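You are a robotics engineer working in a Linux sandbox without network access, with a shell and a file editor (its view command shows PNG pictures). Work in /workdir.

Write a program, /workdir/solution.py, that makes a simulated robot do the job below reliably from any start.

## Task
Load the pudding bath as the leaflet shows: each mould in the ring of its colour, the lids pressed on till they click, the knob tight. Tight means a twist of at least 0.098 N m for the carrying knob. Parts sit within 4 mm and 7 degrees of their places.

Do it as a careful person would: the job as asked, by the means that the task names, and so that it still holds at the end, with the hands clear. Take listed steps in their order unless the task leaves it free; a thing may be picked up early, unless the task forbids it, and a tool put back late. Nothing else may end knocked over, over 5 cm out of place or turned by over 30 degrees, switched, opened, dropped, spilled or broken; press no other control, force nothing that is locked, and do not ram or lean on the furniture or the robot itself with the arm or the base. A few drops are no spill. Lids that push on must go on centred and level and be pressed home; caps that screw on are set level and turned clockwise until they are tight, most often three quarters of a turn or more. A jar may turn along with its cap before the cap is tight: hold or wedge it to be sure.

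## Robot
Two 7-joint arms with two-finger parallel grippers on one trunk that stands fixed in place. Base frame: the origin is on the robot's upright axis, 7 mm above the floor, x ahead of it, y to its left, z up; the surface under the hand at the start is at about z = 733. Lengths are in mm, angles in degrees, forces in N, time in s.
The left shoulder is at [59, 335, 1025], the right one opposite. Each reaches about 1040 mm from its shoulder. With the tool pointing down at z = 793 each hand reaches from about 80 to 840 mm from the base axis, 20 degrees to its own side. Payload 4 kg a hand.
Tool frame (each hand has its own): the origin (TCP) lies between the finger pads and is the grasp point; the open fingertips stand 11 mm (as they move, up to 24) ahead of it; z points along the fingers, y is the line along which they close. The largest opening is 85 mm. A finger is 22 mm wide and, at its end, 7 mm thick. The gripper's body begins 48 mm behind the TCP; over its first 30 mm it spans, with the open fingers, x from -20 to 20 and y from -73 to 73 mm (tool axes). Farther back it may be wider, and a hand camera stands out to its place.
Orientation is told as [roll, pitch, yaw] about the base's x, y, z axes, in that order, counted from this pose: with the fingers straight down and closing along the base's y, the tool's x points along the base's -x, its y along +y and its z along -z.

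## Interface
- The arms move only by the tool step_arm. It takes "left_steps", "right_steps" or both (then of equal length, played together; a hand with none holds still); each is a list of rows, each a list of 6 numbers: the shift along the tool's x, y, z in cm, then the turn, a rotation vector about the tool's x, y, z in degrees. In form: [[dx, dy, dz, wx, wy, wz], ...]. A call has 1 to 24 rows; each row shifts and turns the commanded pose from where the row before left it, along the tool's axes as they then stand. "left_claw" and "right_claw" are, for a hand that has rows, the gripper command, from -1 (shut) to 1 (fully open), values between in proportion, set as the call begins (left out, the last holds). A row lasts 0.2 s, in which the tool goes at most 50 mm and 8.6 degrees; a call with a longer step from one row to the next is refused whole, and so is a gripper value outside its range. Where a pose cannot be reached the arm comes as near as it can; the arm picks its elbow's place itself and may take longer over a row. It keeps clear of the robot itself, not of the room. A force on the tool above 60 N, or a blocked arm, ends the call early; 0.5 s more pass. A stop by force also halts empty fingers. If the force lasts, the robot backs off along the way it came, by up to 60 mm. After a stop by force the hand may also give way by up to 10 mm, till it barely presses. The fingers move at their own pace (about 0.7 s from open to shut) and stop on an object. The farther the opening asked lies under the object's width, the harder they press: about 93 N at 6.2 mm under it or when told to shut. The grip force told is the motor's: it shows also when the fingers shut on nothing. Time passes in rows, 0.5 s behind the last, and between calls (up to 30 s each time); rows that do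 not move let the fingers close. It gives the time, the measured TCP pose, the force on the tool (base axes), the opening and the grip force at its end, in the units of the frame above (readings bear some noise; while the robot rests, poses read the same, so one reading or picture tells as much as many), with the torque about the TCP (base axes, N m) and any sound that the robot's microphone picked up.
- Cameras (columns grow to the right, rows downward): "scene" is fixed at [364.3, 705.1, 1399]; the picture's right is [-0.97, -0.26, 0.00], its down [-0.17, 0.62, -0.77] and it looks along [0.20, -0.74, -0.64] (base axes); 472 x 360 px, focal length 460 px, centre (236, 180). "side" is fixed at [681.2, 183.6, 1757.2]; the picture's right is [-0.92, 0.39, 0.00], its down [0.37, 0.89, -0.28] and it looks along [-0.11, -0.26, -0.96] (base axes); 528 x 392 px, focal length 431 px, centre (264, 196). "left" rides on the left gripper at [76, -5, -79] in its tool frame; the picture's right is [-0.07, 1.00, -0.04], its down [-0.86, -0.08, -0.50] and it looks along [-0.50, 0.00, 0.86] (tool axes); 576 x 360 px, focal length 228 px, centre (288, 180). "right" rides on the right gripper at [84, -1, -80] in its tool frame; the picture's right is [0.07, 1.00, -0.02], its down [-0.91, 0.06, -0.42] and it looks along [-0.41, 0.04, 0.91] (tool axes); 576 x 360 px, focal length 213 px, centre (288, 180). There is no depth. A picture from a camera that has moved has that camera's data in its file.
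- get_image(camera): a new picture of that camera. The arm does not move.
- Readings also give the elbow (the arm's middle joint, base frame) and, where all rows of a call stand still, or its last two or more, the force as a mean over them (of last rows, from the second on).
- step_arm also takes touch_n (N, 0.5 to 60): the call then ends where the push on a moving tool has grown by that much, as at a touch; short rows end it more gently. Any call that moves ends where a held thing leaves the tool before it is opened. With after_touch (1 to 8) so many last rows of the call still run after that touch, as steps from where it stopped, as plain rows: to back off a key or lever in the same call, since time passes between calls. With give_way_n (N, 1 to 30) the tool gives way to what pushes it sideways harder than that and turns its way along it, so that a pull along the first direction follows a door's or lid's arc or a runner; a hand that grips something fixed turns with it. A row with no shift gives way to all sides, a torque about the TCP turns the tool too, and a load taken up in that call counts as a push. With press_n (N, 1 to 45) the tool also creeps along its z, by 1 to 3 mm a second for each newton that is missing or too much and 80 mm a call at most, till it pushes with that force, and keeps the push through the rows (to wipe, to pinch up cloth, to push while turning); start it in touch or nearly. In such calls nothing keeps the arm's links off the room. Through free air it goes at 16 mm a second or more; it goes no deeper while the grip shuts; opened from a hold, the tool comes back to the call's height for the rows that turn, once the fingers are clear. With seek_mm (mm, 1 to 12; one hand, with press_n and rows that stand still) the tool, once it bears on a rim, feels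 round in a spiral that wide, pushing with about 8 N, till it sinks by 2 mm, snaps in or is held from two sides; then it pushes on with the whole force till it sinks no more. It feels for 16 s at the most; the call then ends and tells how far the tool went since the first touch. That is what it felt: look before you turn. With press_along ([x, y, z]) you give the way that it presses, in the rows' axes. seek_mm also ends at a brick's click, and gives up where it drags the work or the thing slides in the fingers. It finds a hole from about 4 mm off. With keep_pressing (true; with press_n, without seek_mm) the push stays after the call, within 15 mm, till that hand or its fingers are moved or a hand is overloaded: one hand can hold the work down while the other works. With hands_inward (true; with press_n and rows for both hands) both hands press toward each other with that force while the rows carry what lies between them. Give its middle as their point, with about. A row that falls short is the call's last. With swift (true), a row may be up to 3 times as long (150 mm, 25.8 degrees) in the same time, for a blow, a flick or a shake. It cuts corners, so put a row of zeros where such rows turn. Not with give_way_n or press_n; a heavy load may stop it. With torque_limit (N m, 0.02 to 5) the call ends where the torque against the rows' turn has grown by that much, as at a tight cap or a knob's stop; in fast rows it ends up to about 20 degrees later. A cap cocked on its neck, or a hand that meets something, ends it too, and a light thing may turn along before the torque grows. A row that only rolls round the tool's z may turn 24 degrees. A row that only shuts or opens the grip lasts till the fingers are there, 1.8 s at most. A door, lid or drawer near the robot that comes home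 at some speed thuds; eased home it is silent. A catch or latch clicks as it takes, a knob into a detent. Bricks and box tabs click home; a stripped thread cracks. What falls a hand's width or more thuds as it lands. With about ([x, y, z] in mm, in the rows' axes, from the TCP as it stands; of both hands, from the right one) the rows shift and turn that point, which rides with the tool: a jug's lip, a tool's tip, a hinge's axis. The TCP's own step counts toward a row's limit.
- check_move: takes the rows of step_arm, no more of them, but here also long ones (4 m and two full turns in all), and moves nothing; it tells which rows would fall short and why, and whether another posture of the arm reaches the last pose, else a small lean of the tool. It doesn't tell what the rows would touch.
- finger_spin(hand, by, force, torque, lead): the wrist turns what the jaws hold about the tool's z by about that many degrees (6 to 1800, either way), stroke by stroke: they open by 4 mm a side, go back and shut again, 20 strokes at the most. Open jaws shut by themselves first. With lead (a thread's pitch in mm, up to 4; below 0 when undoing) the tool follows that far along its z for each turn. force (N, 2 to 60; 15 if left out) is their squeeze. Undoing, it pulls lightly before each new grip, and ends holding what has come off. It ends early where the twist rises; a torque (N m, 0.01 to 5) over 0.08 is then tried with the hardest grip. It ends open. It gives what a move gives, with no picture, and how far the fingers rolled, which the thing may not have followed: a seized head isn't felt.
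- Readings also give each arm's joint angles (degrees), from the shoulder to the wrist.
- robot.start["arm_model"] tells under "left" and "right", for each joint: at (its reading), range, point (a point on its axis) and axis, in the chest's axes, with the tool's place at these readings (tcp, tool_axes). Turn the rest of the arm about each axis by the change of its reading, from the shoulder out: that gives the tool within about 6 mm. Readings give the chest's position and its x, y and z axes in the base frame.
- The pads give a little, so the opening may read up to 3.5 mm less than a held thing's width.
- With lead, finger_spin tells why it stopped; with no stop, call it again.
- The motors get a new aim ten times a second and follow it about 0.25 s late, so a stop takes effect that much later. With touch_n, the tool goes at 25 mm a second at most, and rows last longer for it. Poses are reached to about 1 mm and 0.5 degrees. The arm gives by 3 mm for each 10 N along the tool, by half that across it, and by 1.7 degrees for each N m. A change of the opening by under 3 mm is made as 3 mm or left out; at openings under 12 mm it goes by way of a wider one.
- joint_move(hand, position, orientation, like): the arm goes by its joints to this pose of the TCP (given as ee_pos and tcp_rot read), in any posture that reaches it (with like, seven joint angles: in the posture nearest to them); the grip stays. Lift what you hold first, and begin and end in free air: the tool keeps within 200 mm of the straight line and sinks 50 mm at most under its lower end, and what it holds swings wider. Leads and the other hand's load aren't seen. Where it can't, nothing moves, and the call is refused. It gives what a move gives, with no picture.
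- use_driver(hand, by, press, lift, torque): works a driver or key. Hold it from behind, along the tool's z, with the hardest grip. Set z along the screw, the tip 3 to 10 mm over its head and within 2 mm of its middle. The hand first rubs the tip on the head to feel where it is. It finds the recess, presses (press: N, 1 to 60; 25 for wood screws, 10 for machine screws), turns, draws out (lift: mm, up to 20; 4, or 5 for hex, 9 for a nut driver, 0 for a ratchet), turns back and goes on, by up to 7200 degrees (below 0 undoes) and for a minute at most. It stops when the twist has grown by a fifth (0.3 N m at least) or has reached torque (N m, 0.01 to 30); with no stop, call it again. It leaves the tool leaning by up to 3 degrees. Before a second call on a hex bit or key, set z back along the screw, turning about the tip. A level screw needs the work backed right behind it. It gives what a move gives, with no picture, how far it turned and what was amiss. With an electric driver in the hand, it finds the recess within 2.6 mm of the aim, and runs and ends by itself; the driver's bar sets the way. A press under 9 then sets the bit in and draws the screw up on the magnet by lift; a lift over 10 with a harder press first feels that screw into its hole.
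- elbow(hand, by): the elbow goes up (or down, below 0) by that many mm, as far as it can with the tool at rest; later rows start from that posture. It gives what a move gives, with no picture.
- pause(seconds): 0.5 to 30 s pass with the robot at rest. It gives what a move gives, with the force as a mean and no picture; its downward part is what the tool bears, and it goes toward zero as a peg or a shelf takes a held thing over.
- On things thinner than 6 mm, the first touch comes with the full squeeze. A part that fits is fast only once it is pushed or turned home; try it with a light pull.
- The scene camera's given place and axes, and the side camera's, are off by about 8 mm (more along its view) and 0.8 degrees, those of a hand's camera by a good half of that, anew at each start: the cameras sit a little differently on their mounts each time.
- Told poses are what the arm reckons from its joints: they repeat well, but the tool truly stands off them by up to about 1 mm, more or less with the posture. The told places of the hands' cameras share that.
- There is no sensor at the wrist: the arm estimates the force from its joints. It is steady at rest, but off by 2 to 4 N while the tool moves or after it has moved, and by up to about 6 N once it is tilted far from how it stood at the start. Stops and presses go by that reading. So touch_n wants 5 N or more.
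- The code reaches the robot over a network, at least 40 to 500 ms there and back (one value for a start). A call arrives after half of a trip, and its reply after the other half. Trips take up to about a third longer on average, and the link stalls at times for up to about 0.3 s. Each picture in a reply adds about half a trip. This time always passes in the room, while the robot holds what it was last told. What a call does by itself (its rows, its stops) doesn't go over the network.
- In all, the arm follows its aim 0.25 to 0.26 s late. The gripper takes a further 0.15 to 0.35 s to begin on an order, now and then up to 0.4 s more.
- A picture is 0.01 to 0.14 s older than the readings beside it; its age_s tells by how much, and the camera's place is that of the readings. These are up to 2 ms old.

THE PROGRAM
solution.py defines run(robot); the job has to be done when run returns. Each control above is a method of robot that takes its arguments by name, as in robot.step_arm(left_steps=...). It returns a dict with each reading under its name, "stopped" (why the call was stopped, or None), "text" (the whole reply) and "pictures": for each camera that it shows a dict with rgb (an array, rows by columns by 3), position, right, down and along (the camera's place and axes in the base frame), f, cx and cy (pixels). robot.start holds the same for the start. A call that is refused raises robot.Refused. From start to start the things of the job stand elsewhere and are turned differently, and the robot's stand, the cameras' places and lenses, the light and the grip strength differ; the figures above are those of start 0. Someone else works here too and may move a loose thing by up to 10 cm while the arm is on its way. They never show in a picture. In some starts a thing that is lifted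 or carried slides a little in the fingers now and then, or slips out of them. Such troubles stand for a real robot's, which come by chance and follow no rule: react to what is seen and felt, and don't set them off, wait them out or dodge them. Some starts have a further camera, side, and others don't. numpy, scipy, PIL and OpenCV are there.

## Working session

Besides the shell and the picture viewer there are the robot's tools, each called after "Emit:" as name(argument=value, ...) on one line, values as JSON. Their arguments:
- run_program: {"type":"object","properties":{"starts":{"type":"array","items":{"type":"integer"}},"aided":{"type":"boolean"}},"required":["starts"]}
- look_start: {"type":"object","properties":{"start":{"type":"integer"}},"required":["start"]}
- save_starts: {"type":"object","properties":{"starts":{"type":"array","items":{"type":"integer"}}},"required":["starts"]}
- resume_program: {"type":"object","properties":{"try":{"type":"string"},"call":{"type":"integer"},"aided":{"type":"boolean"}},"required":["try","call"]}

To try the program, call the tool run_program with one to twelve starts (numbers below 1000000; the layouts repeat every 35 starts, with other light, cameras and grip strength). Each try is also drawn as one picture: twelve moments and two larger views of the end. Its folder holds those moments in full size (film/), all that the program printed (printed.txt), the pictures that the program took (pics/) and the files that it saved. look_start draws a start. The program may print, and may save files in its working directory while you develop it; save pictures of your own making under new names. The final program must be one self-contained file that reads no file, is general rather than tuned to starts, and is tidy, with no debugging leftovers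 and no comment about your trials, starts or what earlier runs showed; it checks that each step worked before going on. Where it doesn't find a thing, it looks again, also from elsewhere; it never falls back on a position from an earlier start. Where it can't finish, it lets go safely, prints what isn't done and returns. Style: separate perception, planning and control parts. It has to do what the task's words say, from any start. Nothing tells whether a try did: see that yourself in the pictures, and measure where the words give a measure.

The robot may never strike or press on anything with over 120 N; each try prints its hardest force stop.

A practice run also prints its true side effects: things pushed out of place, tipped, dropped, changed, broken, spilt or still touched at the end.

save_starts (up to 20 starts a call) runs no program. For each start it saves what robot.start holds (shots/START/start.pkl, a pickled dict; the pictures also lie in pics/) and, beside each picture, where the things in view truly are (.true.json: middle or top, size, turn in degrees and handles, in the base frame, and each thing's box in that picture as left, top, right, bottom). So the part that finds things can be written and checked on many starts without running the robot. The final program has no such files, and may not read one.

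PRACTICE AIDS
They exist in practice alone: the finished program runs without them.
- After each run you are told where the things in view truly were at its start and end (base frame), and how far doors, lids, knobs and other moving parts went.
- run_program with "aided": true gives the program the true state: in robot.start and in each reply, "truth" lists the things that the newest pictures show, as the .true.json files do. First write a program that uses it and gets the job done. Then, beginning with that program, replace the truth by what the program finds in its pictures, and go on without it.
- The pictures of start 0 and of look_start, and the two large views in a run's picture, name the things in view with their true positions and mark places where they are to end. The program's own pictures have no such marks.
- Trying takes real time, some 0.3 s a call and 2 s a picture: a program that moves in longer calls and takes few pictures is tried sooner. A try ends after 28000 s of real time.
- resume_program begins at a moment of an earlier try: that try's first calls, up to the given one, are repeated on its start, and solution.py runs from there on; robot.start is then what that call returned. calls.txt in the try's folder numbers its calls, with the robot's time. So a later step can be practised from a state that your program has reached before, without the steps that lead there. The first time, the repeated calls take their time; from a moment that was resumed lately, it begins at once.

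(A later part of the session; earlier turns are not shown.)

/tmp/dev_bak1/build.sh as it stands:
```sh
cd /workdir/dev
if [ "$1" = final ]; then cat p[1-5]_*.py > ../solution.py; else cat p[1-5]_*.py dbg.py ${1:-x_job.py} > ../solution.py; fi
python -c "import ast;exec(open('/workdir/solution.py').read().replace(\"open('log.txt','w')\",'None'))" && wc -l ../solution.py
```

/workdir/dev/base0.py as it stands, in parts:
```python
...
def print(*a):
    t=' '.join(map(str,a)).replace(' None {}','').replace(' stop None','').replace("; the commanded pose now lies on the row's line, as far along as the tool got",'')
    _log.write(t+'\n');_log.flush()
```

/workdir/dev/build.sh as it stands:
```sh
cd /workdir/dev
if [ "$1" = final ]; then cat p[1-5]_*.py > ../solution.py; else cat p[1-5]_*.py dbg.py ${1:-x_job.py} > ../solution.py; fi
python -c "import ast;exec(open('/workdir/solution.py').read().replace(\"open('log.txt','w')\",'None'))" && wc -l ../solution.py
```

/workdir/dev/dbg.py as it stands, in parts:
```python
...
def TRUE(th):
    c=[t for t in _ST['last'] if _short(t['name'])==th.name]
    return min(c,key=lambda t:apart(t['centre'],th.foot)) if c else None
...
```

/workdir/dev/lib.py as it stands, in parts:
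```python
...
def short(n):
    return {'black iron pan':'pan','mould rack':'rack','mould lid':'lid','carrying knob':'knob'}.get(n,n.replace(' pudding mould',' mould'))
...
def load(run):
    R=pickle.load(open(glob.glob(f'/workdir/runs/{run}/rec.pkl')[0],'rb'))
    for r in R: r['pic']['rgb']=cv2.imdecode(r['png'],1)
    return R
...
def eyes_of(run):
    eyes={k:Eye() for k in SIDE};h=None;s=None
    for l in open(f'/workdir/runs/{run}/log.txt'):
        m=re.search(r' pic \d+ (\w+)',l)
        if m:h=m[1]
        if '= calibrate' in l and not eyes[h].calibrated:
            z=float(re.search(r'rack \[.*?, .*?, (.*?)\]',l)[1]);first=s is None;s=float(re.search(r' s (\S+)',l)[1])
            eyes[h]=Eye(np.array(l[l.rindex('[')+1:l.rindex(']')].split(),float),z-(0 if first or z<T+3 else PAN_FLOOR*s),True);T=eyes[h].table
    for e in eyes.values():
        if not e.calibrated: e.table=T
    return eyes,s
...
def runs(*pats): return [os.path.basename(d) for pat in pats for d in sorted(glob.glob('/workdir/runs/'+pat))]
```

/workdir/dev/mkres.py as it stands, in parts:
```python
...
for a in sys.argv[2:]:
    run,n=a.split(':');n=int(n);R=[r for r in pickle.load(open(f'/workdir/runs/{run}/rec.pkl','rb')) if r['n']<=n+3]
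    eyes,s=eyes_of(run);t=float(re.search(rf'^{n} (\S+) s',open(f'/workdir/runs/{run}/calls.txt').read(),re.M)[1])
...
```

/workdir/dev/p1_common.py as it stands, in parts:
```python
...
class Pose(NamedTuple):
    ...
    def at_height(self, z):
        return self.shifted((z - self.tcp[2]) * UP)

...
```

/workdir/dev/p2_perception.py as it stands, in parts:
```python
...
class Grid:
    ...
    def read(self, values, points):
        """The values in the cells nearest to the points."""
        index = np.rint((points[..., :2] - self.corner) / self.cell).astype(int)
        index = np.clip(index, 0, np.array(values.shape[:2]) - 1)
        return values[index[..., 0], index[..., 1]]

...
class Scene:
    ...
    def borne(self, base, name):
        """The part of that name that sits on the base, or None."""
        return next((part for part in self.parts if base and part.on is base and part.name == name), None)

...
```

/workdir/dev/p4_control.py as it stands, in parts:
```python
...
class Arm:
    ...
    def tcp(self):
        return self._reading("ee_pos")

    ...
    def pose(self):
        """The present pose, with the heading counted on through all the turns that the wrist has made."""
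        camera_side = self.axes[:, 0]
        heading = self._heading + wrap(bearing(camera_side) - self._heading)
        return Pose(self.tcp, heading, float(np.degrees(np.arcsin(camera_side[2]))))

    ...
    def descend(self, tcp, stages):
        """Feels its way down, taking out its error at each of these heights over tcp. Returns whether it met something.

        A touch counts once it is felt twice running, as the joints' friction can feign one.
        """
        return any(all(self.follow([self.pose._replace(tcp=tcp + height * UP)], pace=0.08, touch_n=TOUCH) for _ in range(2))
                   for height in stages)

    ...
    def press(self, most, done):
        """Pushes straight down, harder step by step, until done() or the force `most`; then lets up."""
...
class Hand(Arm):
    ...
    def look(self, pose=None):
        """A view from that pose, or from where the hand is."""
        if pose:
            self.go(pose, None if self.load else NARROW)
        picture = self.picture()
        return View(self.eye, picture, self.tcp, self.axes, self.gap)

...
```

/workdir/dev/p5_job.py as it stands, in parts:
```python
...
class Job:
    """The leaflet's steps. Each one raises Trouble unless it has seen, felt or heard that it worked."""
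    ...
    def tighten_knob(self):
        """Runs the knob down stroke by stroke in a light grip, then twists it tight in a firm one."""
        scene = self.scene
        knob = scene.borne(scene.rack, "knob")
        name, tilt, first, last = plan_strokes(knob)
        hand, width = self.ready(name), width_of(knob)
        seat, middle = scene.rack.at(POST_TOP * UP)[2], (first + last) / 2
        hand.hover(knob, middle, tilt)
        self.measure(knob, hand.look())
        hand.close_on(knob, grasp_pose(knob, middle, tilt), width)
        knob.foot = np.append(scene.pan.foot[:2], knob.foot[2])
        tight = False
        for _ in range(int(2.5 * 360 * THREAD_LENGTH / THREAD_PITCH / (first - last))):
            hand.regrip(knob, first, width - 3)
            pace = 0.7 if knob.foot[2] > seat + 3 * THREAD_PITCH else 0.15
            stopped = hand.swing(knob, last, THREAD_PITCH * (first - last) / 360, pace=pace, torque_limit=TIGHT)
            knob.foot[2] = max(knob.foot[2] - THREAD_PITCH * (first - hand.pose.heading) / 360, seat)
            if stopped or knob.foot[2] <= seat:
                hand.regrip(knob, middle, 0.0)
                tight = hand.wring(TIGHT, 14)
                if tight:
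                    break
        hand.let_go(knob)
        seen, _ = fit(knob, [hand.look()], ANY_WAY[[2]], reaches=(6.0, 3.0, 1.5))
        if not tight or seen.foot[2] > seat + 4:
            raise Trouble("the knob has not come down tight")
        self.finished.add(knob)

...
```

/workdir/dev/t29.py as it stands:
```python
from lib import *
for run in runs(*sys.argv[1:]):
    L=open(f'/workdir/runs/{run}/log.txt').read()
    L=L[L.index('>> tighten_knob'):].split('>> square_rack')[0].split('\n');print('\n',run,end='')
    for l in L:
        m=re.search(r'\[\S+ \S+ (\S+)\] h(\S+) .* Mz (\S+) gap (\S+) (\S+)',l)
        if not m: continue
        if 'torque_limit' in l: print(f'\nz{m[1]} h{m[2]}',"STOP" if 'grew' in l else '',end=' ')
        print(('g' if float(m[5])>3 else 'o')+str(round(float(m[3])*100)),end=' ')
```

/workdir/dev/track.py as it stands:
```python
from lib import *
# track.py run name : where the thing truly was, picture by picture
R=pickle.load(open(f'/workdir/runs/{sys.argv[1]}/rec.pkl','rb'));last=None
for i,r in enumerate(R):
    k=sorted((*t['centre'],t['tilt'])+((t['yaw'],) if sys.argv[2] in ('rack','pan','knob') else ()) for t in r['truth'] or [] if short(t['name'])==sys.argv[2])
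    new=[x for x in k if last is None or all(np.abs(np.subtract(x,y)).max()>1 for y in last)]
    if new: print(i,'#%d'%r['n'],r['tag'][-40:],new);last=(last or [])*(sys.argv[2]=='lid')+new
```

Emit:
run_program(starts=[78,79,80,81,82,83,84,85,86,87,88,89], aided=true)

```text
start 78: the program ran to its end; ended at 1685 s after 945 calls; force stops 0; side effects: none; picture: runs/029_start78/film.png
truly, at the start (base frame, mm): black iron pan middle [661.0, -6.0, 761.0], turned -84.0 degrees; mould rack middle [755.0, 4.0, 788.0], turned -83.0 degrees; red pudding mould middle [535.0, -6.0, 766.0], turned -100.0 degrees; yellow pudding mould middle [417.0, 62.0, 766.0], turned 147.0 degrees; green pudding mould middle [442.0, -151.0, 766.0], turned 42.0 degrees; blue pudding mould middle [631.0, 263.0, 766.0], turned 170.0 degrees; mould lid middle [517.0, 128.0, 755.0], turned -132.0 degrees; mould lid middle [553.0, -99.0, 755.0], turned 10.0 degrees; mould lid middle [656.0, -237.0, 755.0], turned -66.0 degrees; mould lid middle [445.0, -18.0, 755.0], turned 74.0 degrees; carrying knob middle [767.0, 277.0, 755.0], turned 29.0 degrees; lime pick middle [640.0, -382.0, 775.0], turned -78.0 degrees; lime pick middle [693.0, -371.0, 775.0], turned -78.0 degrees; tasting spoon middle [651.0, -434.0, 788.0], turned -78.0 degrees; lime pick middle [745.0, -360.0, 775.0], turned -78.0 degrees; tasting spoon middle [704.0, -423.0, 788.0], turned -78.0 degrees
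truly, at the end (base frame, mm): black iron pan middle [661.0, -6.0, 761.0], turned -84.0 degrees; mould rack middle [660.0, -6.0, 793.0], turned -85.0 degrees; red pudding mould middle [650.0, 105.0, 778.0], turned -112.0 degrees; yellow pudding mould middle [656.0, 42.0, 778.0], turned 150.0 degrees; green pudding mould middle [664.0, -52.0, 778.0], turned 66.0 degrees; blue pudding mould middle [671.0, -116.0, 778.0], turned 142.0 degrees; mould lid middle [650.0, 105.0, 808.0], turned -135.0 degrees; mould lid middle [656.0, 42.0, 808.0], turned 13.0 degrees; mould lid middle [664.0, -52.0, 808.0], turned -32.0 degrees; mould lid middle [671.0, -116.0, 808.0], turned 53.0 degrees; carrying knob middle [660.0, -6.0, 840.0], turned 86.0 degrees; orange pudding pot middle [490.0, -572.0, 766.0], turned -73.0 degrees; pink pudding pot middle [539.0, -624.0, 766.0], turned -94.0 degrees; spoon caddy middle [698.0, -396.0, 752.0], turned -78.0 degrees; lime pick middle [745.0, -360.0, 775.0], turned -78.0 degrees; tasting spoon middle [756.0, -412.0, 788.0], turned -78.0 degrees
Mishap: the knob has not come down tight.
The pudding bath is loaded.
calls 945 pics 96 cpu 67

start 79: the program ran to its end; ended at 967 s after 460 calls; force stops 0; side effects: none; picture: runs/029_start79/film.png
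truly, at the start (base frame, mm): black iron pan middle [622.0, -50.0, 751.0], turned -83.0 degrees; mould rack middle [732.0, 10.0, 781.0], turned 92.0 degrees; red pudding mould middle [445.0, -17.0, 756.0], turned 155.0 degrees; yellow pudding mould middle [347.0, -297.0, 756.0], turned 169.0 degrees; green pudding mould middle [447.0, 204.0, 756.0], turned -5.0 degrees; blue pudding mould middle [346.0, -6.0, 756.0], turned 84.0 degrees; mould lid middle [446.0, 98.0, 744.0], turned -144.0 degrees; mould lid middle [587.0, 226.0, 744.0], turned -56.0 degrees; mould lid middle [499.0, -195.0, 744.0], turned 178.0 degrees; mould lid middle [561.0, -315.0, 744.0], turned 176.0 degrees; carrying knob middle [855.0, -357.0, 744.0], turned 85.0 degrees; lime pick middle [558.0, -401.0, 763.0], turned -87.0 degrees; lime pick middle [613.0, -399.0, 763.0], turned -87.0 degrees; tasting spoon middle [561.0, -456.0, 776.0], turned -87.0 degrees; tasting spoon middle [615.0, -453.0, 776.0], turned -87.0 degrees; lime pick middle [665.0, -398.0, 763.0], turned -87.0 degrees
truly, at the end (base frame, mm): black iron pan middle [622.0, -50.0, 751.0], turned -83.0 degrees; mould rack middle [621.0, -50.0, 787.0], turned -83.0 degrees; red pudding mould middle [605.0, 72.0, 770.0], turned 168.0 degrees; yellow pudding mould middle [615.0, 2.0, 770.0], turned -150.0 degrees; green pudding mould middle [628.0, -102.0, 770.0], turned -3.0 degrees; blue pudding mould middle [637.0, -173.0, 770.0], turned 79.0 degrees; mould lid middle [615.0, 2.0, 803.0], turned -145.0 degrees; mould lid middle [605.0, 72.0, 803.0], turned -72.0 degrees; mould lid middle [628.0, -102.0, 803.0], turned -149.0 degrees; mould lid middle [637.0, -173.0, 803.0], turned -180.0 degrees; carrying knob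 middle [621.0, -50.0, 840.0], turned -76.0 degrees; lime pick middle [558.0, -401.0, 763.0], turned -87.0 degrees; tasting spoon middle [561.0, -456.0, 776.0], turned -87.0 degrees; lime pick middle [613.0, -399.0, 763.0], turned -87.0 degrees; tasting spoon middle [615.0, -453.0, 776.0], turned -87.0 degrees; spoon caddy middle [614.0, -425.0, 739.0], turned -87.0 degrees
The pudding bath is loaded.
calls 460 pics 76 cpu 57

start 80: the program ran to its end; ended at 907 s after 438 calls; force stops 0; side effects: none; picture: runs/029_start80/film.png
truly, at the start (base frame, mm): black iron pan middle [647.0, -66.0, 754.0], turned -84.0 degrees; mould rack middle [785.0, -73.0, 783.0], turned -95.0 degrees; red pudding mould middle [553.0, -49.0, 759.0], turned -30.0 degrees; yellow pudding mould middle [434.0, -79.0, 759.0], turned 130.0 degrees; green pudding mould middle [591.0, 181.0, 759.0], turned 9.0 degrees; blue pudding mould middle [756.0, -347.0, 759.0], turned 174.0 degrees; mould lid middle [461.0, 70.0, 747.0], turned 74.0 degrees; mould lid middle [745.0, 142.0, 747.0], turned -17.0 degrees; mould lid middle [543.0, -174.0, 747.0], turned 37.0 degrees; mould lid middle [654.0, -331.0, 747.0], turned -128.0 degrees; carrying knob middle [548.0, -238.0, 748.0], turned -36.0 degrees; lime pick middle [552.0, -421.0, 769.0], turned -95.0 degrees; lime pick middle [609.0, -426.0, 769.0], turned -95.0 degrees; tasting spoon middle [548.0, -474.0, 782.0], turned -95.0 degrees; tasting spoon middle [605.0, -479.0, 782.0], turned -95.0 degrees; lime pick middle [665.0, -431.0, 769.0], turned -95.0 degrees
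truly, at the end (base frame, mm): black iron pan middle [646.0, -66.0, 754.0], turned -85.0 degrees; mould rack middle [645.0, -66.0, 789.0], turned -85.0 degrees; red pudding mould middle [634.0, 51.0, 772.0], turned -29.0 degrees; yellow pudding mould middle [641.0, -16.0, 772.0], turned 141.0 degrees; green pudding mould middle [649.0, -115.0, 772.0], turned -31.0 degrees; blue pudding mould middle [655.0, -183.0, 772.0], turned 135.0 degrees; mould lid middle [655.0, -183.0, 804.0], turned 46.0 degrees; mould lid middle [634.0, 51.0, 804.0], turned -16.0 degrees; mould lid middle [641.0, -16.0, 804.0], turned 64.0 degrees; mould lid middle [649.0, -115.0, 804.0], turned -79.0 degrees; carrying knob middle [645.0, -66.0, 839.0], turned 161.0 degrees; lime pick middle [552.0, -421.0, 769.0], turned -95.0 degrees; lime pick middle [609.0, -426.0, 769.0], turned -95.0 degrees; tasting spoon middle [605.0, -479.0, 782.0], turned -95.0 degrees; orange pudding pot middle [454.0, -593.0, 760.0], turned -55.0 degrees; spoon caddy middle [607.0, -450.0, 744.0], turned -95.0 degrees
The pudding bath is loaded.
calls 438 pics 77 cpu 53

start 81: the program ran to its end; ended at 1569 s after 799 calls; force stops 0; side effects: none; picture: runs/029_start81/film.png
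truly, at the start (base frame, mm): black iron pan middle [670.0, -38.0, 754.0], turned -84.0 degrees; mould rack middle [774.0, -3.0, 782.0], turned -88.0 degrees; red pudding mould middle [482.0, -183.0, 759.0], turned 42.0 degrees; yellow pudding mould middle [408.0, -265.0, 759.0], turned -68.0 degrees; green pudding mould middle [530.0, 207.0, 759.0], turned 105.0 degrees; blue pudding mould middle [435.0, 86.0, 759.0], turned -157.0 degrees; mould lid middle [440.0, -52.0, 747.0], turned -132.0 degrees; mould lid middle [621.0, 223.0, 747.0], turned 61.0 degrees; mould lid middle [556.0, -274.0, 747.0], turned -106.0 degrees; mould lid middle [779.0, -284.0, 747.0], turned -91.0 degrees; carrying knob middle [549.0, 65.0, 747.0], turned 62.0 degrees; lime pick middle [587.0, -418.0, 767.0], turned -55.0 degrees; lime pick middle [632.0, -386.0, 767.0], turned -55.0 degrees; lime pick middle [676.0, -356.0, 767.0], turned -55.0 degrees; tasting spoon middle [618.0, -462.0, 780.0], turned -55.0 degrees; tasting spoon middle [663.0, -431.0, 780.0], turned -55.0 degrees
truly, at the end (base frame, mm): black iron pan middle [670.0, -38.0, 754.0], turned -84.0 degrees; mould rack middle [669.0, -38.0, 788.0], turned -83.0 degrees; red pudding mould middle [654.0, 79.0, 771.0], turned 69.0 degrees; yellow pudding mould middle [664.0, 11.0, 771.0], turned -28.0 degrees; green pudding mould middle [676.0, -86.0, 771.0], turned 108.0 degrees; blue pudding mould middle [684.0, -153.0, 771.0], turned -163.0 degrees; mould lid middle [664.0, 11.0, 803.0], turned -121.0 degrees; mould lid middle [654.0, 79.0, 803.0], turned 47.0 degrees; mould lid middle [676.0, -86.0, 803.0], turned -63.0 degrees; mould lid middle [684.0, -153.0, 803.0], turned -86.0 degrees; carrying knob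 middle [669.0, -38.0, 837.0], turned 41.0 degrees; lime pick middle [587.0, -418.0, 767.0], turned -55.0 degrees; tasting spoon middle [618.0, -462.0, 780.0], turned -55.0 degrees; lime pick middle [632.0, -386.0, 767.0], turned -55.0 degrees; tasting spoon middle [663.0, -431.0, 780.0], turned -55.0 degrees; orange pudding pot middle [568.0, -584.0, 760.0], turned -94.0 degrees
The pudding bath is loaded.
calls 799 pics 77 cpu 56

start 82: the program ran to its end; ended at 1758 s after 926 calls; force stops 0; side effects: none; picture: runs/029_start82/film.png
truly, at the start (base frame, mm): black iron pan middle [686.0, -21.0, 757.0], turned -95.0 degrees; mould rack middle [807.0, -80.0, 784.0], turned -96.0 degrees; red pudding mould middle [481.0, 19.0, 762.0], turned -143.0 degrees; yellow pudding mould middle [754.0, -317.0, 762.0], turned -163.0 degrees; green pudding mould middle [545.0, 86.0, 762.0], turned -112.0 degrees; blue pudding mould middle [786.0, 142.0, 762.0], turned 55.0 degrees; mould lid middle [558.0, 209.0, 750.0], turned 142.0 degrees; mould lid middle [531.0, -164.0, 750.0], turned 23.0 degrees; mould lid middle [423.0, -155.0, 750.0], turned -63.0 degrees; mould lid middle [613.0, -336.0, 750.0], turned 172.0 degrees; carrying knob middle [763.0, 204.0, 751.0], turned -88.0 degrees
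truly, at the end (base frame, mm): black iron pan middle [686.0, -21.0, 757.0], turned -95.0 degrees; mould rack middle [685.0, -21.0, 790.0], turned -96.0 degrees; red pudding mould middle [696.0, 90.0, 774.0], turned -136.0 degrees; yellow pudding mould middle [689.0, 26.0, 774.0], turned -114.0 degrees; green pudding mould middle [679.0, -68.0, 774.0], turned -112.0 degrees; blue pudding mould middle [675.0, -133.0, 774.0], turned 27.0 degrees; mould lid middle [696.0, 90.0, 804.0], turned 138.0 degrees; mould lid middle [689.0, 26.0, 804.0], turned 25.0 degrees; mould lid middle [679.0, -68.0, 804.0], turned -53.0 degrees; mould lid middle [675.0, -133.0, 804.0], turned -172.0 degrees; carrying knob middle [685.0, -21.0, 837.0], turned -5.0 degrees; lime pick middle [539.0, -449.0, 772.0], turned -78.0 degrees; lime pick middle [598.0, -436.0, 772.0], turned -78.0 degrees; tasting spoon middle [607.0, -488.0, 785.0], turned -78.0 degrees; orange pudding pot middle [461.0, -595.0, 762.0], turned -123.0 degrees; spoon caddy middle [601.0, -460.0, 747.0], turned -78.0 degrees
Mishap: the knob has not come down tight.
The pudding bath is loaded.
calls 926 pics 94 cpu 59

start 83: the program ran to its end; ended at 1407 s after 734 calls; force stops 0; side effects: none; picture: runs/029_start83/film.png
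truly, at the start (base frame, mm): black iron pan middle [575.0, 53.0, 755.0], turned -93.0 degrees; mould rack middle [697.0, -20.0, 784.0], turned 84.0 degrees; red pudding mould middle [453.0, 197.0, 760.0], turned -32.0 degrees; yellow pudding mould middle [395.0, 317.0, 760.0], turned -174.0 degrees; green pudding mould middle [456.0, 110.0, 760.0], turned 141.0 degrees; blue pudding mould middle [682.0, -238.0, 760.0], turned 116.0 degrees; mould lid middle [600.0, 280.0, 747.0], turned 105.0 degrees; mould lid middle [589.0, -197.0, 747.0], turned -83.0 degrees; mould lid middle [515.0, -258.0, 747.0], turned 87.0 degrees; mould lid middle [394.0, -139.0, 747.0], turned -108.0 degrees; carrying knob middle [705.0, 187.0, 748.0], turned -39.0 degrees; lime pick middle [535.0, -346.0, 768.0], turned -88.0 degrees; lime pick middle [587.0, -347.0, 768.0], turned -88.0 degrees; tasting spoon middle [535.0, -400.0, 781.0], turned -88.0 degrees; lime pick middle [643.0, -345.0, 768.0], turned -88.0 degrees; tasting spoon middle [590.0, -398.0, 781.0], turned -88.0 degrees
truly, at the end (base frame, mm): black iron pan middle [575.0, 53.0, 755.0], turned -93.0 degrees; mould rack middle [575.0, 54.0, 790.0], turned -93.0 degrees; red pudding mould middle [579.0, 174.0, 773.0], turned -28.0 degrees; yellow pudding mould middle [577.0, 104.0, 773.0], turned 177.0 degrees; green pudding mould middle [572.0, 2.0, 773.0], turned 128.0 degrees; blue pudding mould middle [570.0, -67.0, 773.0], turned 153.0 degrees; mould lid middle [579.0, 174.0, 806.0], turned 49.0 degrees; mould lid middle [577.0, 104.0, 806.0], turned -61.0 degrees; mould lid middle [570.0, -67.0, 806.0], turned 104.0 degrees; mould lid middle [572.0, 2.0, 806.0], turned -94.0 degrees; carrying knob middle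 [575.0, 54.0, 841.0], turned -117.0 degrees; tasting spoon middle [535.0, -400.0, 781.0], turned -88.0 degrees; lime pick middle [535.0, -346.0, 768.0], turned -88.0 degrees; tasting spoon middle [590.0, -398.0, 781.0], turned -88.0 degrees; lime pick middle [587.0, -347.0, 768.0], turned -88.0 degrees; spoon caddy middle [589.0, -370.0, 744.0], turned -88.0 degrees
Mishap: the views of the rack do not agree.
Mishap: the rack slipped out of the fingers.
The pudding bath is loaded.
calls 734 pics 117 cpu 87

start 84: the program ran to its end; ended at 933 s after 489 calls; force stops 0; side effects: none; picture: runs/029_start84/film.png
truly, at the start (base frame, mm): black iron pan middle [727.0, 64.0, 766.0], turned -85.0 degrees; mould rack middle [835.0, 43.0, 795.0], turned -87.0 degrees; red pudding mould middle [605.0, -51.0, 771.0], turned -79.0 degrees; yellow pudding mould middle [841.0, 251.0, 771.0], turned 138.0 degrees; green pudding mould middle [631.0, 17.0, 771.0], turned -97.0 degrees; blue pudding mould middle [588.0, 100.0, 771.0], turned 120.0 degrees; mould lid middle [559.0, 219.0, 759.0], turned 148.0 degrees; mould lid middle [736.0, 350.0, 759.0], turned -36.0 degrees; mould lid middle [514.0, -78.0, 759.0], turned -11.0 degrees; mould lid middle [612.0, -191.0, 759.0], turned -45.0 degrees; carrying knob middle [756.0, -202.0, 760.0], turned -147.0 degrees; lime pick middle [620.0, -285.0, 779.0], turned -96.0 degrees; tasting spoon middle [617.0, -335.0, 791.0], turned -96.0 degrees; lime pick middle [677.0, -291.0, 779.0], turned -96.0 degrees; tasting spoon middle [670.0, -341.0, 791.0], turned -96.0 degrees; spoon caddy middle [673.0, -313.0, 755.0], turned -96.0 degrees
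truly, at the end (base frame, mm): black iron pan middle [727.0, 64.0, 766.0], turned -85.0 degrees; mould rack middle [727.0, 65.0, 801.0], turned -86.0 degrees; red pudding mould middle [719.0, 185.0, 784.0], turned -22.0 degrees; yellow pudding mould middle [724.0, 116.0, 784.0], turned 60.0 degrees; green pudding mould middle [731.0, 15.0, 784.0], turned -123.0 degrees; blue pudding mould middle [737.0, -56.0, 784.0], turned 133.0 degrees; mould lid middle [719.0, 185.0, 817.0], turned 145.0 degrees; mould lid middle [724.0, 116.0, 817.0], turned -64.0 degrees; mould lid middle [731.0, 15.0, 817.0], turned -17.0 degrees; mould lid middle [737.0, -56.0, 817.0], turned -4.0 degrees; carrying knob middle [727.0, 65.0, 852.0], turned -153.0 degrees; orange pudding pot middle [555.0, -465.0, 772.0], turned -107.0 degrees; pink pudding pot middle [538.0, -548.0, 772.0], turned -45.0 degrees; tasting spoon middle [617.0, -335.0, 791.0], turned -96.0 degrees; lime pick middle [620.0, -285.0, 779.0], turned -96.0 degrees; tasting spoon middle [670.0, -341.0, 791.0], turned -96.0 degrees
The pudding bath is loaded.
calls 489 pics 74 cpu 43

start 85: the program ran to its end; ended at 1051 s after 568 calls; force stops 0; side effects: none; picture: runs/029_start85/film.png
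truly, at the start (base frame, mm): black iron pan middle [714.0, -75.0, 760.0], turned -97.0 degrees; mould rack middle [833.0, -100.0, 789.0], turned -95.0 degrees; red pudding mould middle [586.0, 206.0, 765.0], turned -148.0 degrees; yellow pudding mould middle [707.0, -337.0, 765.0], turned -2.0 degrees; green pudding mould middle [486.0, -165.0, 765.0], turned -20.0 degrees; blue pudding mould middle [576.0, -158.0, 765.0], turned -6.0 degrees; mould lid middle [507.0, 3.0, 752.0], turned -114.0 degrees; mould lid middle [541.0, -226.0, 752.0], turned 104.0 degrees; mould lid middle [805.0, -373.0, 752.0], turned -96.0 degrees; mould lid middle [583.0, -361.0, 752.0], turned -53.0 degrees; carrying knob middle [735.0, 180.0, 753.0], turned -92.0 degrees; lime pick middle [546.0, -451.0, 772.0], turned -77.0 degrees; lime pick middle [600.0, -438.0, 772.0], turned -76.0 degrees; lime pick middle [652.0, -426.0, 772.0], turned -77.0 degrees
truly, at the end (base frame, mm): black iron pan middle [714.0, -74.0, 760.0], turned -99.0 degrees; mould rack middle [713.0, -73.0, 795.0], turned -100.0 degrees; red pudding mould middle [734.0, 47.0, 778.0], turned -152.0 degrees; yellow pudding mould middle [723.0, -22.0, 778.0], turned 31.0 degrees; green pudding mould middle [705.0, -123.0, 778.0], turned -14.0 degrees; blue pudding mould middle [694.0, -193.0, 778.0], turned 3.0 degrees; mould lid middle [734.0, 47.0, 811.0], turned -110.0 degrees; mould lid middle [723.0, -22.0, 811.0], turned 127.0 degrees; mould lid middle [705.0, -123.0, 811.0], turned -77.0 degrees; mould lid middle [694.0, -193.0, 811.0], turned -44.0 degrees; carrying knob middle [713.0, -73.0, 846.0], turned -85.0 degrees; lime pick middle [546.0, -451.0, 772.0], turned -77.0 degrees; tasting spoon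 middle [559.0, -504.0, 785.0], turned -77.0 degrees; lime pick middle [600.0, -438.0, 772.0], turned -76.0 degrees; tasting spoon middle [612.0, -491.0, 785.0], turned -77.0 degrees; orange pudding pot middle [486.0, -609.0, 764.0], turned -69.0 degrees
Mishap: the lid slipped out of the fingers.
The pudding bath is loaded.
calls 568 pics 98 cpu 74

start 86: the program ran to its end; ended at 1020 s after 518 calls; force stops 0; side effects: none; picture: runs/029_start86/film.png
truly, at the start (base frame, mm): black iron pan middle [629.0, 60.0, 753.0], turned -83.0 degrees; mould rack middle [745.0, 84.0, 780.0], turned -89.0 degrees; red pudding mould middle [479.0, -146.0, 758.0], turned -109.0 degrees; yellow pudding mould middle [520.0, 35.0, 758.0], turned 22.0 degrees; green pudding mould middle [413.0, 254.0, 758.0], turned 73.0 degrees; blue pudding mould middle [669.0, 266.0, 758.0], turned -2.0 degrees; mould lid middle [567.0, 265.0, 747.0], turned 41.0 degrees; mould lid middle [553.0, -131.0, 747.0], turned -87.0 degrees; mould lid middle [484.0, -235.0, 747.0], turned 152.0 degrees; mould lid middle [687.0, -179.0, 747.0], turned 101.0 degrees; carrying knob middle [487.0, 165.0, 747.0], turned -140.0 degrees; lime pick middle [603.0, -273.0, 768.0], turned -91.0 degrees; tasting spoon middle [602.0, -327.0, 781.0], turned -91.0 degrees; lime pick middle [658.0, -274.0, 768.0], turned -91.0 degrees; tasting spoon middle [656.0, -328.0, 781.0], turned -91.0 degrees; lime pick middle [711.0, -274.0, 768.0], turned -91.0 degrees
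truly, at the end (base frame, mm): black iron pan middle [629.0, 60.0, 753.0], turned -83.0 degrees; mould rack middle [628.0, 60.0, 786.0], turned -84.0 degrees; red pudding mould middle [615.0, 170.0, 770.0], turned -77.0 degrees; yellow pudding mould middle [624.0, 106.0, 770.0], turned 20.0 degrees; green pudding mould middle [634.0, 13.0, 770.0], turned 53.0 degrees; blue pudding mould middle [641.0, -50.0, 770.0], turned -37.0 degrees; mould lid middle [615.0, 170.0, 800.0], turned 33.0 degrees; mould lid middle [624.0, 106.0, 800.0], turned -91.0 degrees; mould lid middle [641.0, -50.0, 800.0], turned 156.0 degrees; mould lid middle [634.0, 13.0, 801.0], turned 141.0 degrees; carrying knob middle [628.0, 60.0, 833.0], turned -24.0 degrees; tasting spoon middle [602.0, -327.0, 781.0], turned -91.0 degrees; orange pudding pot middle [545.0, -560.0, 761.0], turned -93.0 degrees; lime pick middle [603.0, -273.0, 768.0], turned -91.0 degrees; tasting spoon middle [656.0, -328.0, 781.0], turned -91.0 degrees; lime pick middle [658.0, -274.0, 768.0], turned -91.0 degrees
Mishap: the rack slipped out of the fingers.
The pudding bath is loaded.
calls 518 pics 94 cpu 81

start 87: the program ran to its end; ended at 1072 s after 485 calls; force stops 0; side effects: none; picture: runs/029_start87/film.png
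truly, at the start (base frame, mm): black iron pan middle [625.0, 45.0, 759.0], turned 101.0 degrees; mould rack middle [770.0, 35.0, 785.0], turned 93.0 degrees; red pudding mould middle [513.0, -99.0, 763.0], turned 70.0 degrees; yellow pudding mould middle [534.0, 32.0, 763.0], turned 111.0 degrees; green pudding mould middle [443.0, -146.0, 763.0], turned 33.0 degrees; blue pudding mould middle [796.0, -180.0, 763.0], turned -28.0 degrees; mould lid middle [378.0, 91.0, 752.0], turned -28.0 degrees; mould lid middle [491.0, 209.0, 752.0], turned -127.0 degrees; mould lid middle [689.0, -269.0, 752.0], turned 42.0 degrees; mould lid middle [820.0, -290.0, 752.0], turned -138.0 degrees; carrying knob middle [434.0, -303.0, 753.0], turned 34.0 degrees; lime pick middle [660.0, -431.0, 773.0], turned -80.0 degrees; tasting spoon middle [671.0, -480.0, 786.0], turned -80.0 degrees; lime pick middle [714.0, -421.0, 773.0], turned -80.0 degrees; orange pudding pot middle [605.0, -552.0, 766.0], turned -47.0 degrees; tasting spoon middle [724.0, -470.0, 786.0], turned -80.0 degrees
truly, at the end (base frame, mm): black iron pan middle [625.0, 45.0, 759.0], turned 100.0 degrees; mould rack middle [625.0, 45.0, 791.0], turned -80.0 degrees; red pudding mould middle [604.0, 153.0, 775.0], turned 91.0 degrees; yellow pudding mould middle [618.0, 91.0, 775.0], turned 107.0 degrees; green pudding mould middle [634.0, -1.0, 775.0], turned 63.0 degrees; blue pudding mould middle [645.0, -63.0, 775.0], turned -24.0 degrees; mould lid middle [618.0, 91.0, 805.0], turned -22.0 degrees; mould lid middle [604.0, 153.0, 805.0], turned -127.0 degrees; mould lid middle [634.0, -1.0, 805.0], turned 81.0 degrees; mould lid middle [645.0, -63.0, 805.0], turned -125.0 degrees; carrying knob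 middle [625.0, 45.0, 838.0], turned -69.0 degrees; lime pick middle [660.0, -431.0, 773.0], turned -80.0 degrees; tasting spoon middle [671.0, -480.0, 786.0], turned -80.0 degrees; lime pick middle [714.0, -421.0, 773.0], turned -80.0 degrees; tasting spoon middle [724.0, -470.0, 786.0], turned -80.0 degrees; spoon caddy middle [719.0, -443.0, 749.0], turned -80.0 degrees
The pudding bath is loaded.
calls 485 pics 76 cpu 53

start 88: the program ran to its end; ended at 1105 s after 602 calls; force stops 0; side effects: none; picture: runs/029_start88/film.png
truly, at the start (base frame, mm): black iron pan middle [642.0, -66.0, 761.0], turned -93.0 degrees; mould rack middle [765.0, -162.0, 789.0], turned -93.0 degrees; red pudding mould middle [514.0, -255.0, 766.0], turned -169.0 degrees; yellow pudding mould middle [428.0, -25.0, 766.0], turned -15.0 degrees; green pudding mould middle [389.0, -181.0, 766.0], turned 99.0 degrees; blue pudding mould middle [500.0, -119.0, 766.0], turned -123.0 degrees; mould lid middle [465.0, 111.0, 754.0], turned -160.0 degrees; mould lid middle [832.0, -437.0, 754.0], turned -18.0 degrees; mould lid middle [433.0, -363.0, 754.0], turned -94.0 degrees; mould lid middle [660.0, -376.0, 754.0], turned -73.0 degrees; carrying knob middle [561.0, 16.0, 755.0], turned 138.0 degrees; lime pick middle [477.0, -445.0, 775.0], turned -101.0 degrees; lime pick middle [531.0, -456.0, 775.0], turned -101.0 degrees; tasting spoon middle [467.0, -498.0, 788.0], turned -101.0 degrees; tasting spoon middle [520.0, -509.0, 788.0], turned -101.0 degrees; lime pick middle [582.0, -468.0, 775.0], turned -101.0 degrees
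truly, at the end (base frame, mm): black iron pan middle [642.0, -66.0, 761.0], turned -93.0 degrees; mould rack middle [642.0, -66.0, 795.0], turned -94.0 degrees; red pudding mould middle [648.0, 49.0, 779.0], turned -145.0 degrees; yellow pudding mould middle [645.0, -17.0, 779.0], turned -16.0 degrees; green pudding mould middle [638.0, -115.0, 779.0], turned 111.0 degrees; blue pudding mould middle [634.0, -182.0, 779.0], turned -107.0 degrees; mould lid middle [648.0, 49.0, 810.0], turned -155.0 degrees; mould lid middle [634.0, -182.0, 810.0], turned -13.0 degrees; mould lid middle [638.0, -115.0, 810.0], turned -43.0 degrees; mould lid middle [645.0, -17.0, 810.0], turned -35.0 degrees; carrying knob middle [642.0, -66.0, 844.0], turned 30.0 degrees; lime pick middle [477.0, -445.0, 775.0], turned -101.0 degrees; tasting spoon middle [467.0, -498.0, 788.0], turned -101.0 degrees; lime pick middle [531.0, -456.0, 775.0], turned -101.0 degrees; tasting spoon middle [520.0, -509.0, 788.0], turned -101.0 degrees; lime pick middle [582.0, -468.0, 775.0], turned -101.0 degrees
The pudding bath is loaded.
calls 602 pics 75 cpu 50

start 89: the program ran to its end; ended at 989 s after 482 calls; force stops 0; side effects: none; picture: runs/029_start89/film.png
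truly, at the start (base frame, mm): black iron pan middle [635.0, 24.0, 755.0], turned -92.0 degrees; mould rack middle [746.0, -74.0, 785.0], turned 86.0 degrees; red pudding mould middle [416.0, -174.0, 760.0], turned -78.0 degrees; yellow pudding mould middle [542.0, 5.0, 760.0], turned 134.0 degrees; green pudding mould middle [425.0, 213.0, 760.0], turned 83.0 degrees; blue pudding mould middle [470.0, 36.0, 760.0], turned -12.0 degrees; mould lid middle [687.0, 272.0, 748.0], turned -120.0 degrees; mould lid middle [769.0, 318.0, 748.0], turned 94.0 degrees; mould lid middle [814.0, -317.0, 748.0], turned -14.0 degrees; mould lid middle [569.0, -203.0, 748.0], turned 130.0 degrees; carrying knob middle [485.0, -77.0, 748.0], turned 162.0 degrees; lime pick middle [560.0, -328.0, 769.0], turned -82.0 degrees; lime pick middle [617.0, -320.0, 769.0], turned -82.0 degrees; tasting spoon middle [566.0, -381.0, 783.0], turned -82.0 degrees; tasting spoon middle [623.0, -374.0, 783.0], turned -82.0 degrees; lime pick middle [674.0, -312.0, 769.0], turned -82.0 degrees
truly, at the end (base frame, mm): black iron pan middle [634.0, 24.0, 755.0], turned -93.0 degrees; mould rack middle [633.0, 24.0, 791.0], turned -93.0 degrees; red pudding mould middle [638.0, 149.0, 774.0], turned -48.0 degrees; yellow pudding mould middle [635.0, 77.0, 774.0], turned 125.0 degrees; green pudding mould middle [630.0, -27.0, 774.0], turned 59.0 degrees; blue pudding mould middle [628.0, -100.0, 774.0], turned -6.0 degrees; mould lid middle [637.0, 149.0, 809.0], turned -130.0 degrees; mould lid middle [635.0, 77.0, 807.0], turned 59.0 degrees; mould lid middle [628.0, -100.0, 807.0], turned 7.0 degrees; mould lid middle [630.0, -27.0, 807.0], turned 147.0 degrees; carrying knob middle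 [633.0, 24.0, 844.0], turned -83.0 degrees; orange pudding pot middle [493.0, -445.0, 760.0], turned -125.0 degrees; lime pick middle [560.0, -328.0, 769.0], turned -82.0 degrees; lime pick middle [617.0, -320.0, 769.0], turned -82.0 degrees; pink pudding pot middle [459.0, -627.0, 760.0], turned -84.0 degrees; spoon caddy middle [619.0, -344.0, 744.0], turned -82.0 degrees
Mishap: the yellow mould slipped out of the fingers.
The pudding bath is loaded.
calls 482 pics 100 cpu 97
```

```bash
cd /workdir/runs/029_start89 && grep -n "heard\|>> close_mould:[a-z ]*$\|>> set_knob$\|>> tighten\|>> square\|nudge" log.txt | cut -c1-220; awk '/>> close_mould:red mould$/{c=1} />> close_mould:yellow mould$/{c=0} c' log.txt | tail -22| cut -c1-200; cd /workdir/dev; python track.py 029_start89 lid | tail -20 | cut -c1-200
```

```text
329:>> close_mould:red mould
360:   #251 t453 l x7 [638.1, 146.3, 845.7] h-18.2 t0.0 F [0.2, 0.0, -0.4] Mz 0.06 gap 0.00 86.80 {'touch_n': 6.0} ['heard: snap', 'stopped in row 6 (left hand): the force on the tool changed by as much as was asked; the
365:>> close_mould:yellow mould
400:   #281 t497 l x3 [638.1, 74.5, 844.5] h-24.4 t0.5 F [-2.3, 2.2, 14.6] Mz 0.11 gap 0.00 86.60  ['heard: snap']
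404:>> close_mould:green mould
440:   #311 t543 r x3 [635.7, -29.7, 844.8] h27.6 t0.3 F [-2.2, -2.4, 15.6] Mz 0.20 gap 0.00 86.40  ['heard: snap']
444:>> close_mould:blue mould
466:   #329 t572 r x8 [630.0, -102.8, 831.9] h22.4 t9.9 F [-3.2, -1.1, 0.4] Mz -0.09 gap 17.20 96.60 {'touch_n': 6.0} ['heard: snap', 'stopped in row 4 (right hand): the force on the tool changed by as much as was asked;
479:>> set_knob
508:>> tighten_knob
596:>> square_rack
601:>> square_rack/nudge:lid
615:>> square_rack/nudge:lid
631:>> square_rack/nudge:lid
  = measure red mould [637.9, 146.3, 747.4] yaw -91.8 lean 0.0 | err [-1.1, -0.7, -0.6] tyaw -46 ttilt 0
>> close_mould:red mould/set_down:lid
   #239 t437 l x5 [638.6, 146.5, 853.0] h-18.2 t-0.0 F [1.2, 1.2, -1.1] Mz 0.07 gap 17.20 96.70  
   #240 pic 76 left 
  = measure_held lid [638.3, 146.5, 817.2] yaw -8.1 lean 0.1 | err [-0.7, 0.5, -0.8] tyaw -128 ttilt 0 SEEN  -8.1 lean 0.1 | err [-0.7, 0.4, -0.7] tyaw -128 ttilt 0
   #241 t438 l x2 [638.6, 146.4, 850.1] h-18.2 t-0.0 F [1.4, 1.3, -0.3] Mz 0.12 gap 17.20 96.80  
   #242 t440 l x4 [638.1, 145.7, 844.1] h-18.2 t-0.2 F [1.0, 1.3, -0.8] Mz 0.12 gap 17.20 96.80 {'touch_n': 6.0} 
   #243 t441 l x4 [638.3, 146.2, 838.9] h-18.2 t-0.0 F [0.7, 0.5, -0.4] Mz 0.15 gap 17.20 96.70 {'touch_n': 6.0} 
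   #244 t443 l x10 [638.9, 146.1, 829.9] h-18.2 t0.0 F [1.1, -0.5, 0.3] Mz 0.08 gap 17.20 96.30 {'touch_n': 6.0} ['stopped in row 6 (left hand): the force on the tool changed by as much as was asked; 
   #245 t444 l x8 [638.6, 146.0, 829.9] h-18.2 t0.1 F [1.1, -0.7, -0.6] Mz 0.08 gap 17.20 96.60 {'touch_n': 6.0} ['stopped in row 4 (left hand): the force on the tool changed by as much as was asked; 
  = set_down 1.5
   #246 t446 l x2 [638.6, 146.0, 829.8] h-18.2 t0.1 F [0.9, -1.0, -1.3] Mz 0.07 gap 27.20 0.10  
   #247 t448 l x4 [638.0, 145.9, 857.7] h-18.2 t0.1 F [0.9, 0.4, -1.6] Mz 0.06 gap 27.20 0.20  
   #248 pic 77 left 
  = sits lid [637.9, 146.3, 792.7] yaw -91.8 lean 0.0 | err [-1.1, 0.3, -2.3] tyaw -128 ttilt 0
   #249 t450 l x2 [637.8, 147.1, 857.6] h-18.2 t0.1 F [1.2, -0.1, -1.4] Mz 0.08 gap 0.00 70.70  
   #250 t451 l x4 [638.2, 145.5, 851.9] h-18.2 t0.0 F [0.6, 0.5, 0.0] Mz 0.10 gap 0.00 71.10 {'touch_n': 6.0} 
   #251 t453 l x7 [638.1, 146.3, 845.7] h-18.2 t0.0 F [0.2, 0.0, -0.4] Mz 0.06 gap 0.00 86.80 {'touch_n': 6.0} ['heard: snap', 'stopped in row 6 (left hand): the force on the tool changed by as much a
   #252 t454 l x5 [637.9, 146.2, 845.7] h-18.2 t0.0 F [-0.3, -0.2, -0.9] Mz 0.04 gap 0.00 70.60 {'touch_n': 6.0} ['stopped in row 4 (left hand): the force on the tool changed by as much as was asked; 
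   #253 t455 l x3 [637.9, 146.2, 845.7] h-18.2 t0.2 F [0.6, 0.2, 2.5] Mz 0.04 gap 0.00 86.60  
   #254 t457 l x3 [637.3, 146.0, 845.8] h-18.2 t0.0 F [1.0, 0.0, -0.6] Mz 0.02 gap 0.00 69.70  
   #255 t458 l x4 [638.2, 145.8, 863.9] h-18.2 t0.1 F [0.8, 0.4, -2.0] Mz 0.04 gap 0.00 70.90  
0 #5 survey [(569.0, -203.0, 748.0, 0), (687.0, 272.0, 748.0, 0), (769.0, 318.0, 748.0, 0), (814.0, -317.0, 748.0, 0)]
75 #238 close_mould:red mould/look_down_on [(591.0, 161.0, 867.0, 0)]
76 #240 close_mould:red mould/set_down:lid [(639.0, 146.0, 832.0, 0)]
77 #248 close_mould:red mould [(639.0, 146.0, 809.0, 0)]
79 #263 close_mould:yellow mould/look_down_on [(600.0, 100.0, 857.0, 0)]
80 #265 close_mould:yellow mould/set_down:lid [(637.0, 74.0, 833.0, 0)]
81 #273 close_mould:yellow mould [(638.0, 74.0, 809.0, 0)]
82 #287 close_mould:green mould/approach:lid [(639.0, 74.0, 807.0, 0), (641.0, 145.0, 809.0, 0)]
83 #293 close_mould:green mould/look_down_on [(595.0, -61.0, 866.0, 0)]
84 #295 close_mould:green mould/set_down:lid [(634.0, -30.0, 833.0, 0)]
85 #303 close_mould:green mould [(636.0, -30.0, 809.0, 0)]
86 #316 close_mould:blue mould/approach:lid [(635.0, -29.0, 807.0, 0)]
87 #322 close_mould:blue mould/look_down_on [(593.0, -116.0, 851.0, 0)]
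88 #324 close_mould:blue mould/set_down:lid [(633.0, -102.0, 833.0, 0)]
89 #332 close_mould:blue mould [(633.0, -102.0, 807.0, 0)]
95 #443 tighten_knob [(624.0, -99.0, 807.0, 0), (629.0, -27.0, 807.0, 0), (638.0, 76.0, 807.0, 0), (643.0, 147.0, 809.0, 0)]
97 #456 square_rack [(636.0, 77.0, 807.0, 0), (639.0, 148.0, 809.0, 0)]
98 #469 square_rack [(629.0, -100.0, 807.0, 0), (631.0, -27.0, 807.0, 0)]
99 #480 square_rack [(637.0, 149.0, 809.0, 0)]
```

```bash
cd /workdir/dev && python t29.py 029_start78 | awk '{ if (NF>3) print; }' | cut -c1-170
```

```text
 029_start78o1 o13 o19 o12 o11 g7 o7 o-22 g-20 
z866.3 h147.9 STOP g19 o21 o-1 g-4 g1 g0 g-7 g-13 g-15 g-15 g-12 g-8 g-11 g-10 g-4 g-12 g-6 g-7 o15 o17 o0 g2 
z865.9 h134.3 STOP g27 o29 o6 g12 g16 g15 g16 g7 g8 g12 g12 g2 g2 g1 g3 g7 g11 g11 o11 o10 o27 g22 
z864.8 h-101.4  g22 o24 o-6 o3 g5 
z864.6 h138.4 STOP g27 o26 o10 g9 g21 g14 g17 g11 g17 g10 g11 g9 g13 g10 g20 g15 g6 g2 o3 o2 o20 o1 g0 
z864.2 h90.5 STOP g1 o4 o-6 g-3 g-1 g3 g-1 g2 g10 g7 g15 g13 g14 g12 g16 g16 g15 g22 o25 o26 o12 o35 g36 
z863.7 h-83.1 STOP g24 o24 o34 g30 g27 g19 g14 g9 g7 g6 g6 g9 g0 g0 g10 g16 g16 g10 o9 o9 o12 g11 
z863.1 h-21.0  g39 o21 o20 g23 g23 g25 g32 g26 g29 g25 g12 g12 g19 g5 g2 g1 g-2 g-3 o-5 o-5 o7 g1 
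z862.3 h67.8 STOP g31 o31 o11 g11 g13 g14 g10 g13 g22 g15 g18 g15 g14 g9 g10 g1 g9 g10 o9 o10 o20 g25 
z861.5 h-101.4  g2 o16 o11 o16 g12 
z862.2 h151.5 STOP g12 o13 o4 g10 g11 g12 g16 g19 g15 g19 g18 g19 g21 g21 g15 g16 g15 g11 o10 o11 o10 g13 
z861.3 h-74.1 STOP g7 o9 o2 g6 g-5 g-7 g-5 g1 g1 g1 g-9 g-7 g-11 g-8 g-6 g1 g9 g1 o-1 o0 o10 g12 
z861.0 h128.5 STOP g11 o12 o11 g7 g5 g16 g8 g0 g8 g4 g16 g19 g25 g23 g23 g21 g30 g27 o26 o27 o-3 g-4 
z860.5 h139.7 STOP g22 o24 o15 g11 g10 g16 g16 g15 g9 g9 g7 g9 g11 g16 g27 g19 g20 g21 o21 o20 o0 g1 
z860.8 h150.6 STOP g22 o23 o19 g18 g17 g14 g22 g20 g16 g9 g12 g5 g7 g4 g3 g-1 g3 g6 o5 o5 o10 g8 
z860.2 h122.6 STOP g30 o31 o14 g5 g4 g1 g11 g13 g25 g23 g18 g23 g21 g13 g9 g6 g11 g1 o11 o11 o0 o11 g11 
z860.6 h121.2 STOP g20 o14 o-17 g-20 g-22 g-23 g-12 g-10 g-5 g-3 g-9 g-8 g-9 g-2 g-3 g-6 g1 g5 o5 o5 o7 g10 
z860.0 h130.5 STOP g14 o14 o5 g5 g10 g12 g14 g14 g20 g11 g11 g17 g18 g25 g24 g28 g19 g15 o15 o15 o11 g9 
z859.6 h121.3 STOP g26 o27 o22 g17 g15 g18 g22 g11 g-4 g-14 g-11 g-14 g-9 g-7 g-13 g-15 g-9 g-9 o-10 o-10 o-10 g-4 
z859.6 h-33.1  g22 o20 o24 g23 g26 g24 g18 g23 g27 g24 g31 g19 g24 g18 g18 g12 g18 g14 o14 o15 o20 g20 
z859.5 h67.0 STOP g29 o31 o15 g15 g13 g16 g8 g10 g10 g3 g-3 g-1 g-1 g-3 g1 g6 g15 g13 o13 o13 o13 g17 
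z858.9 h10.5 STOP g27 o29 o2 g4 g0 g1 g-2 g-2 g4 g13 g22 g14 g15 g19 g14 g10 g7 g2 o1 o1 o19 g20 
z859.2 h101.4 STOP g25 o26 o15 g14 g12 g1 g2 g12 g13 g11 g13 g24 g25 g20 g27 g25 g17 g14 o13 o14 o15 o5 o22 o7 o14 o23 o22 o0 o14 o24 o-17 o-8 o12 o16 o5 o-13 o-17 o-11 o
z858.3 h137.5 STOP g24 o22 o25 g25 g24 g30 g29 g19 g20 g22 g28 g23 g19 g19 g11 g10 g6 g8 o8 o7 o7 g11 
z858.6 h129.6 STOP g9 o9 o13 g14 g24 g21 g23 g11 g43 g86 o1 o1 o14 
```

```bash
cd /workdir/dev && cat > t32.py <<'E'
from lib import *
D=[];M=[]
for run in runs('02[0159]*','01[6-9]*'):
    L=open(f'/workdir/runs/{run}/log.txt').read()
    if '>> tighten_knob' not in L: continue
    if 'crack' in L: print('CRACK',run)
    L=L[L.index('>> tighten_knob'):].split('>> square_rack')[0].split('\n')
    v=[(float(m[1]),float(m[3])>3,'torque_limit' in l) for l in L for m in [re.search(r' Mz (\S+) gap (\S+) (\S+)',l)] if m]
    d=[a[0]-b[0] for a,b in zip(v,v[1:]) if a[1] and not b[1] and not a[2]]
    if run>'025': D+=d[:-1]
    M.append(max(x[0] for x in v))
print(len(D),np.sort(D)[:5].round(2),np.sort(D)[-8:].round(2),np.std(D));print(np.sort(M)[-10:])
# lid heights
for run in runs('02[0159]*','01[6-9]*'):
    try: R=pickle.load(open(f'/workdir/runs/{run}/rec.pkl','rb'));e,s=eyes_of(run)
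    except Exception: continue
    tr=R[-1]['truth'];l=[t for t in tr if short(t['name'])=='lid'];m=[t for t in tr if 'mould' in short(t['name'])]
    if len(l)==4 and m:
        h=[t['centre'][2]-m[0]['centre'][2] for t in l]
        if max(h)>min(h): print(run,h,round(31.5*s,1))
E
python t32.py
cat > tail.py <<'E'
def _run(robot):
    job=Job(robot);sc=job.scene;hand=job.hands['left']
    lid=sc.borne(sc.borne(sc.rack,'red mould'),'lid');pose=hand.pose.at_height(843.8)
    for most in (8,12,18,25,35):
        hand.descend(pose.tcp,(8,-8));z=hand.tcp[2]
        hand.press(most,lambda:False);hand.descend(pose.tcp,(4,-8));hand.look();print(most,z,hand.tcp[2],TRUE(lid)['centre'],TRUE(lid)['tilt'],job.link.sounds)
E
python mkres.py tail.py 029_start89:255; sh build.sh x_res.py
```

```text
149 [-0.22 -0.17 -0.15 -0.11 -0.1 ] [0.11 0.12 0.12 0.13 0.14 0.14 0.14 0.15] 0.05030952346210596
[0.68 0.69 0.69 0.7  0.76 0.8  0.83 0.86 0.92 0.99]
021_start52 [31.0, 30.0, 30.0, 30.0] 29.2
021_start54 [33.0, 33.0, 35.0, 33.0] 32.7
025_start71 [31.0, 30.0, 30.0, 30.0] 29.3
029_start86 [30.0, 30.0, 30.0, 31.0] 29.3
029_start89 [35.0, 33.0, 33.0, 33.0] 32.8
018_start14 [33.0, 34.0, -4.0, -25.0] 31.9
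018_start9 [35.0, 33.0, -7.0, -26.0] 32.8
019_start1 [-22.0, 7.0, -22.0, -23.0] 29.4
019_start14 [13.0, 39.0, -25.0, 8.0] 31.9
019_start3 [7.0, 3.0, -35.0, -35.0] 32.9
019_start6 [21.0, -23.0, -23.0, -23.0] 29.1
019_start9 [-12.0, -12.0, -12.0, 8.0] 32.8
1984 ../solution.py
```

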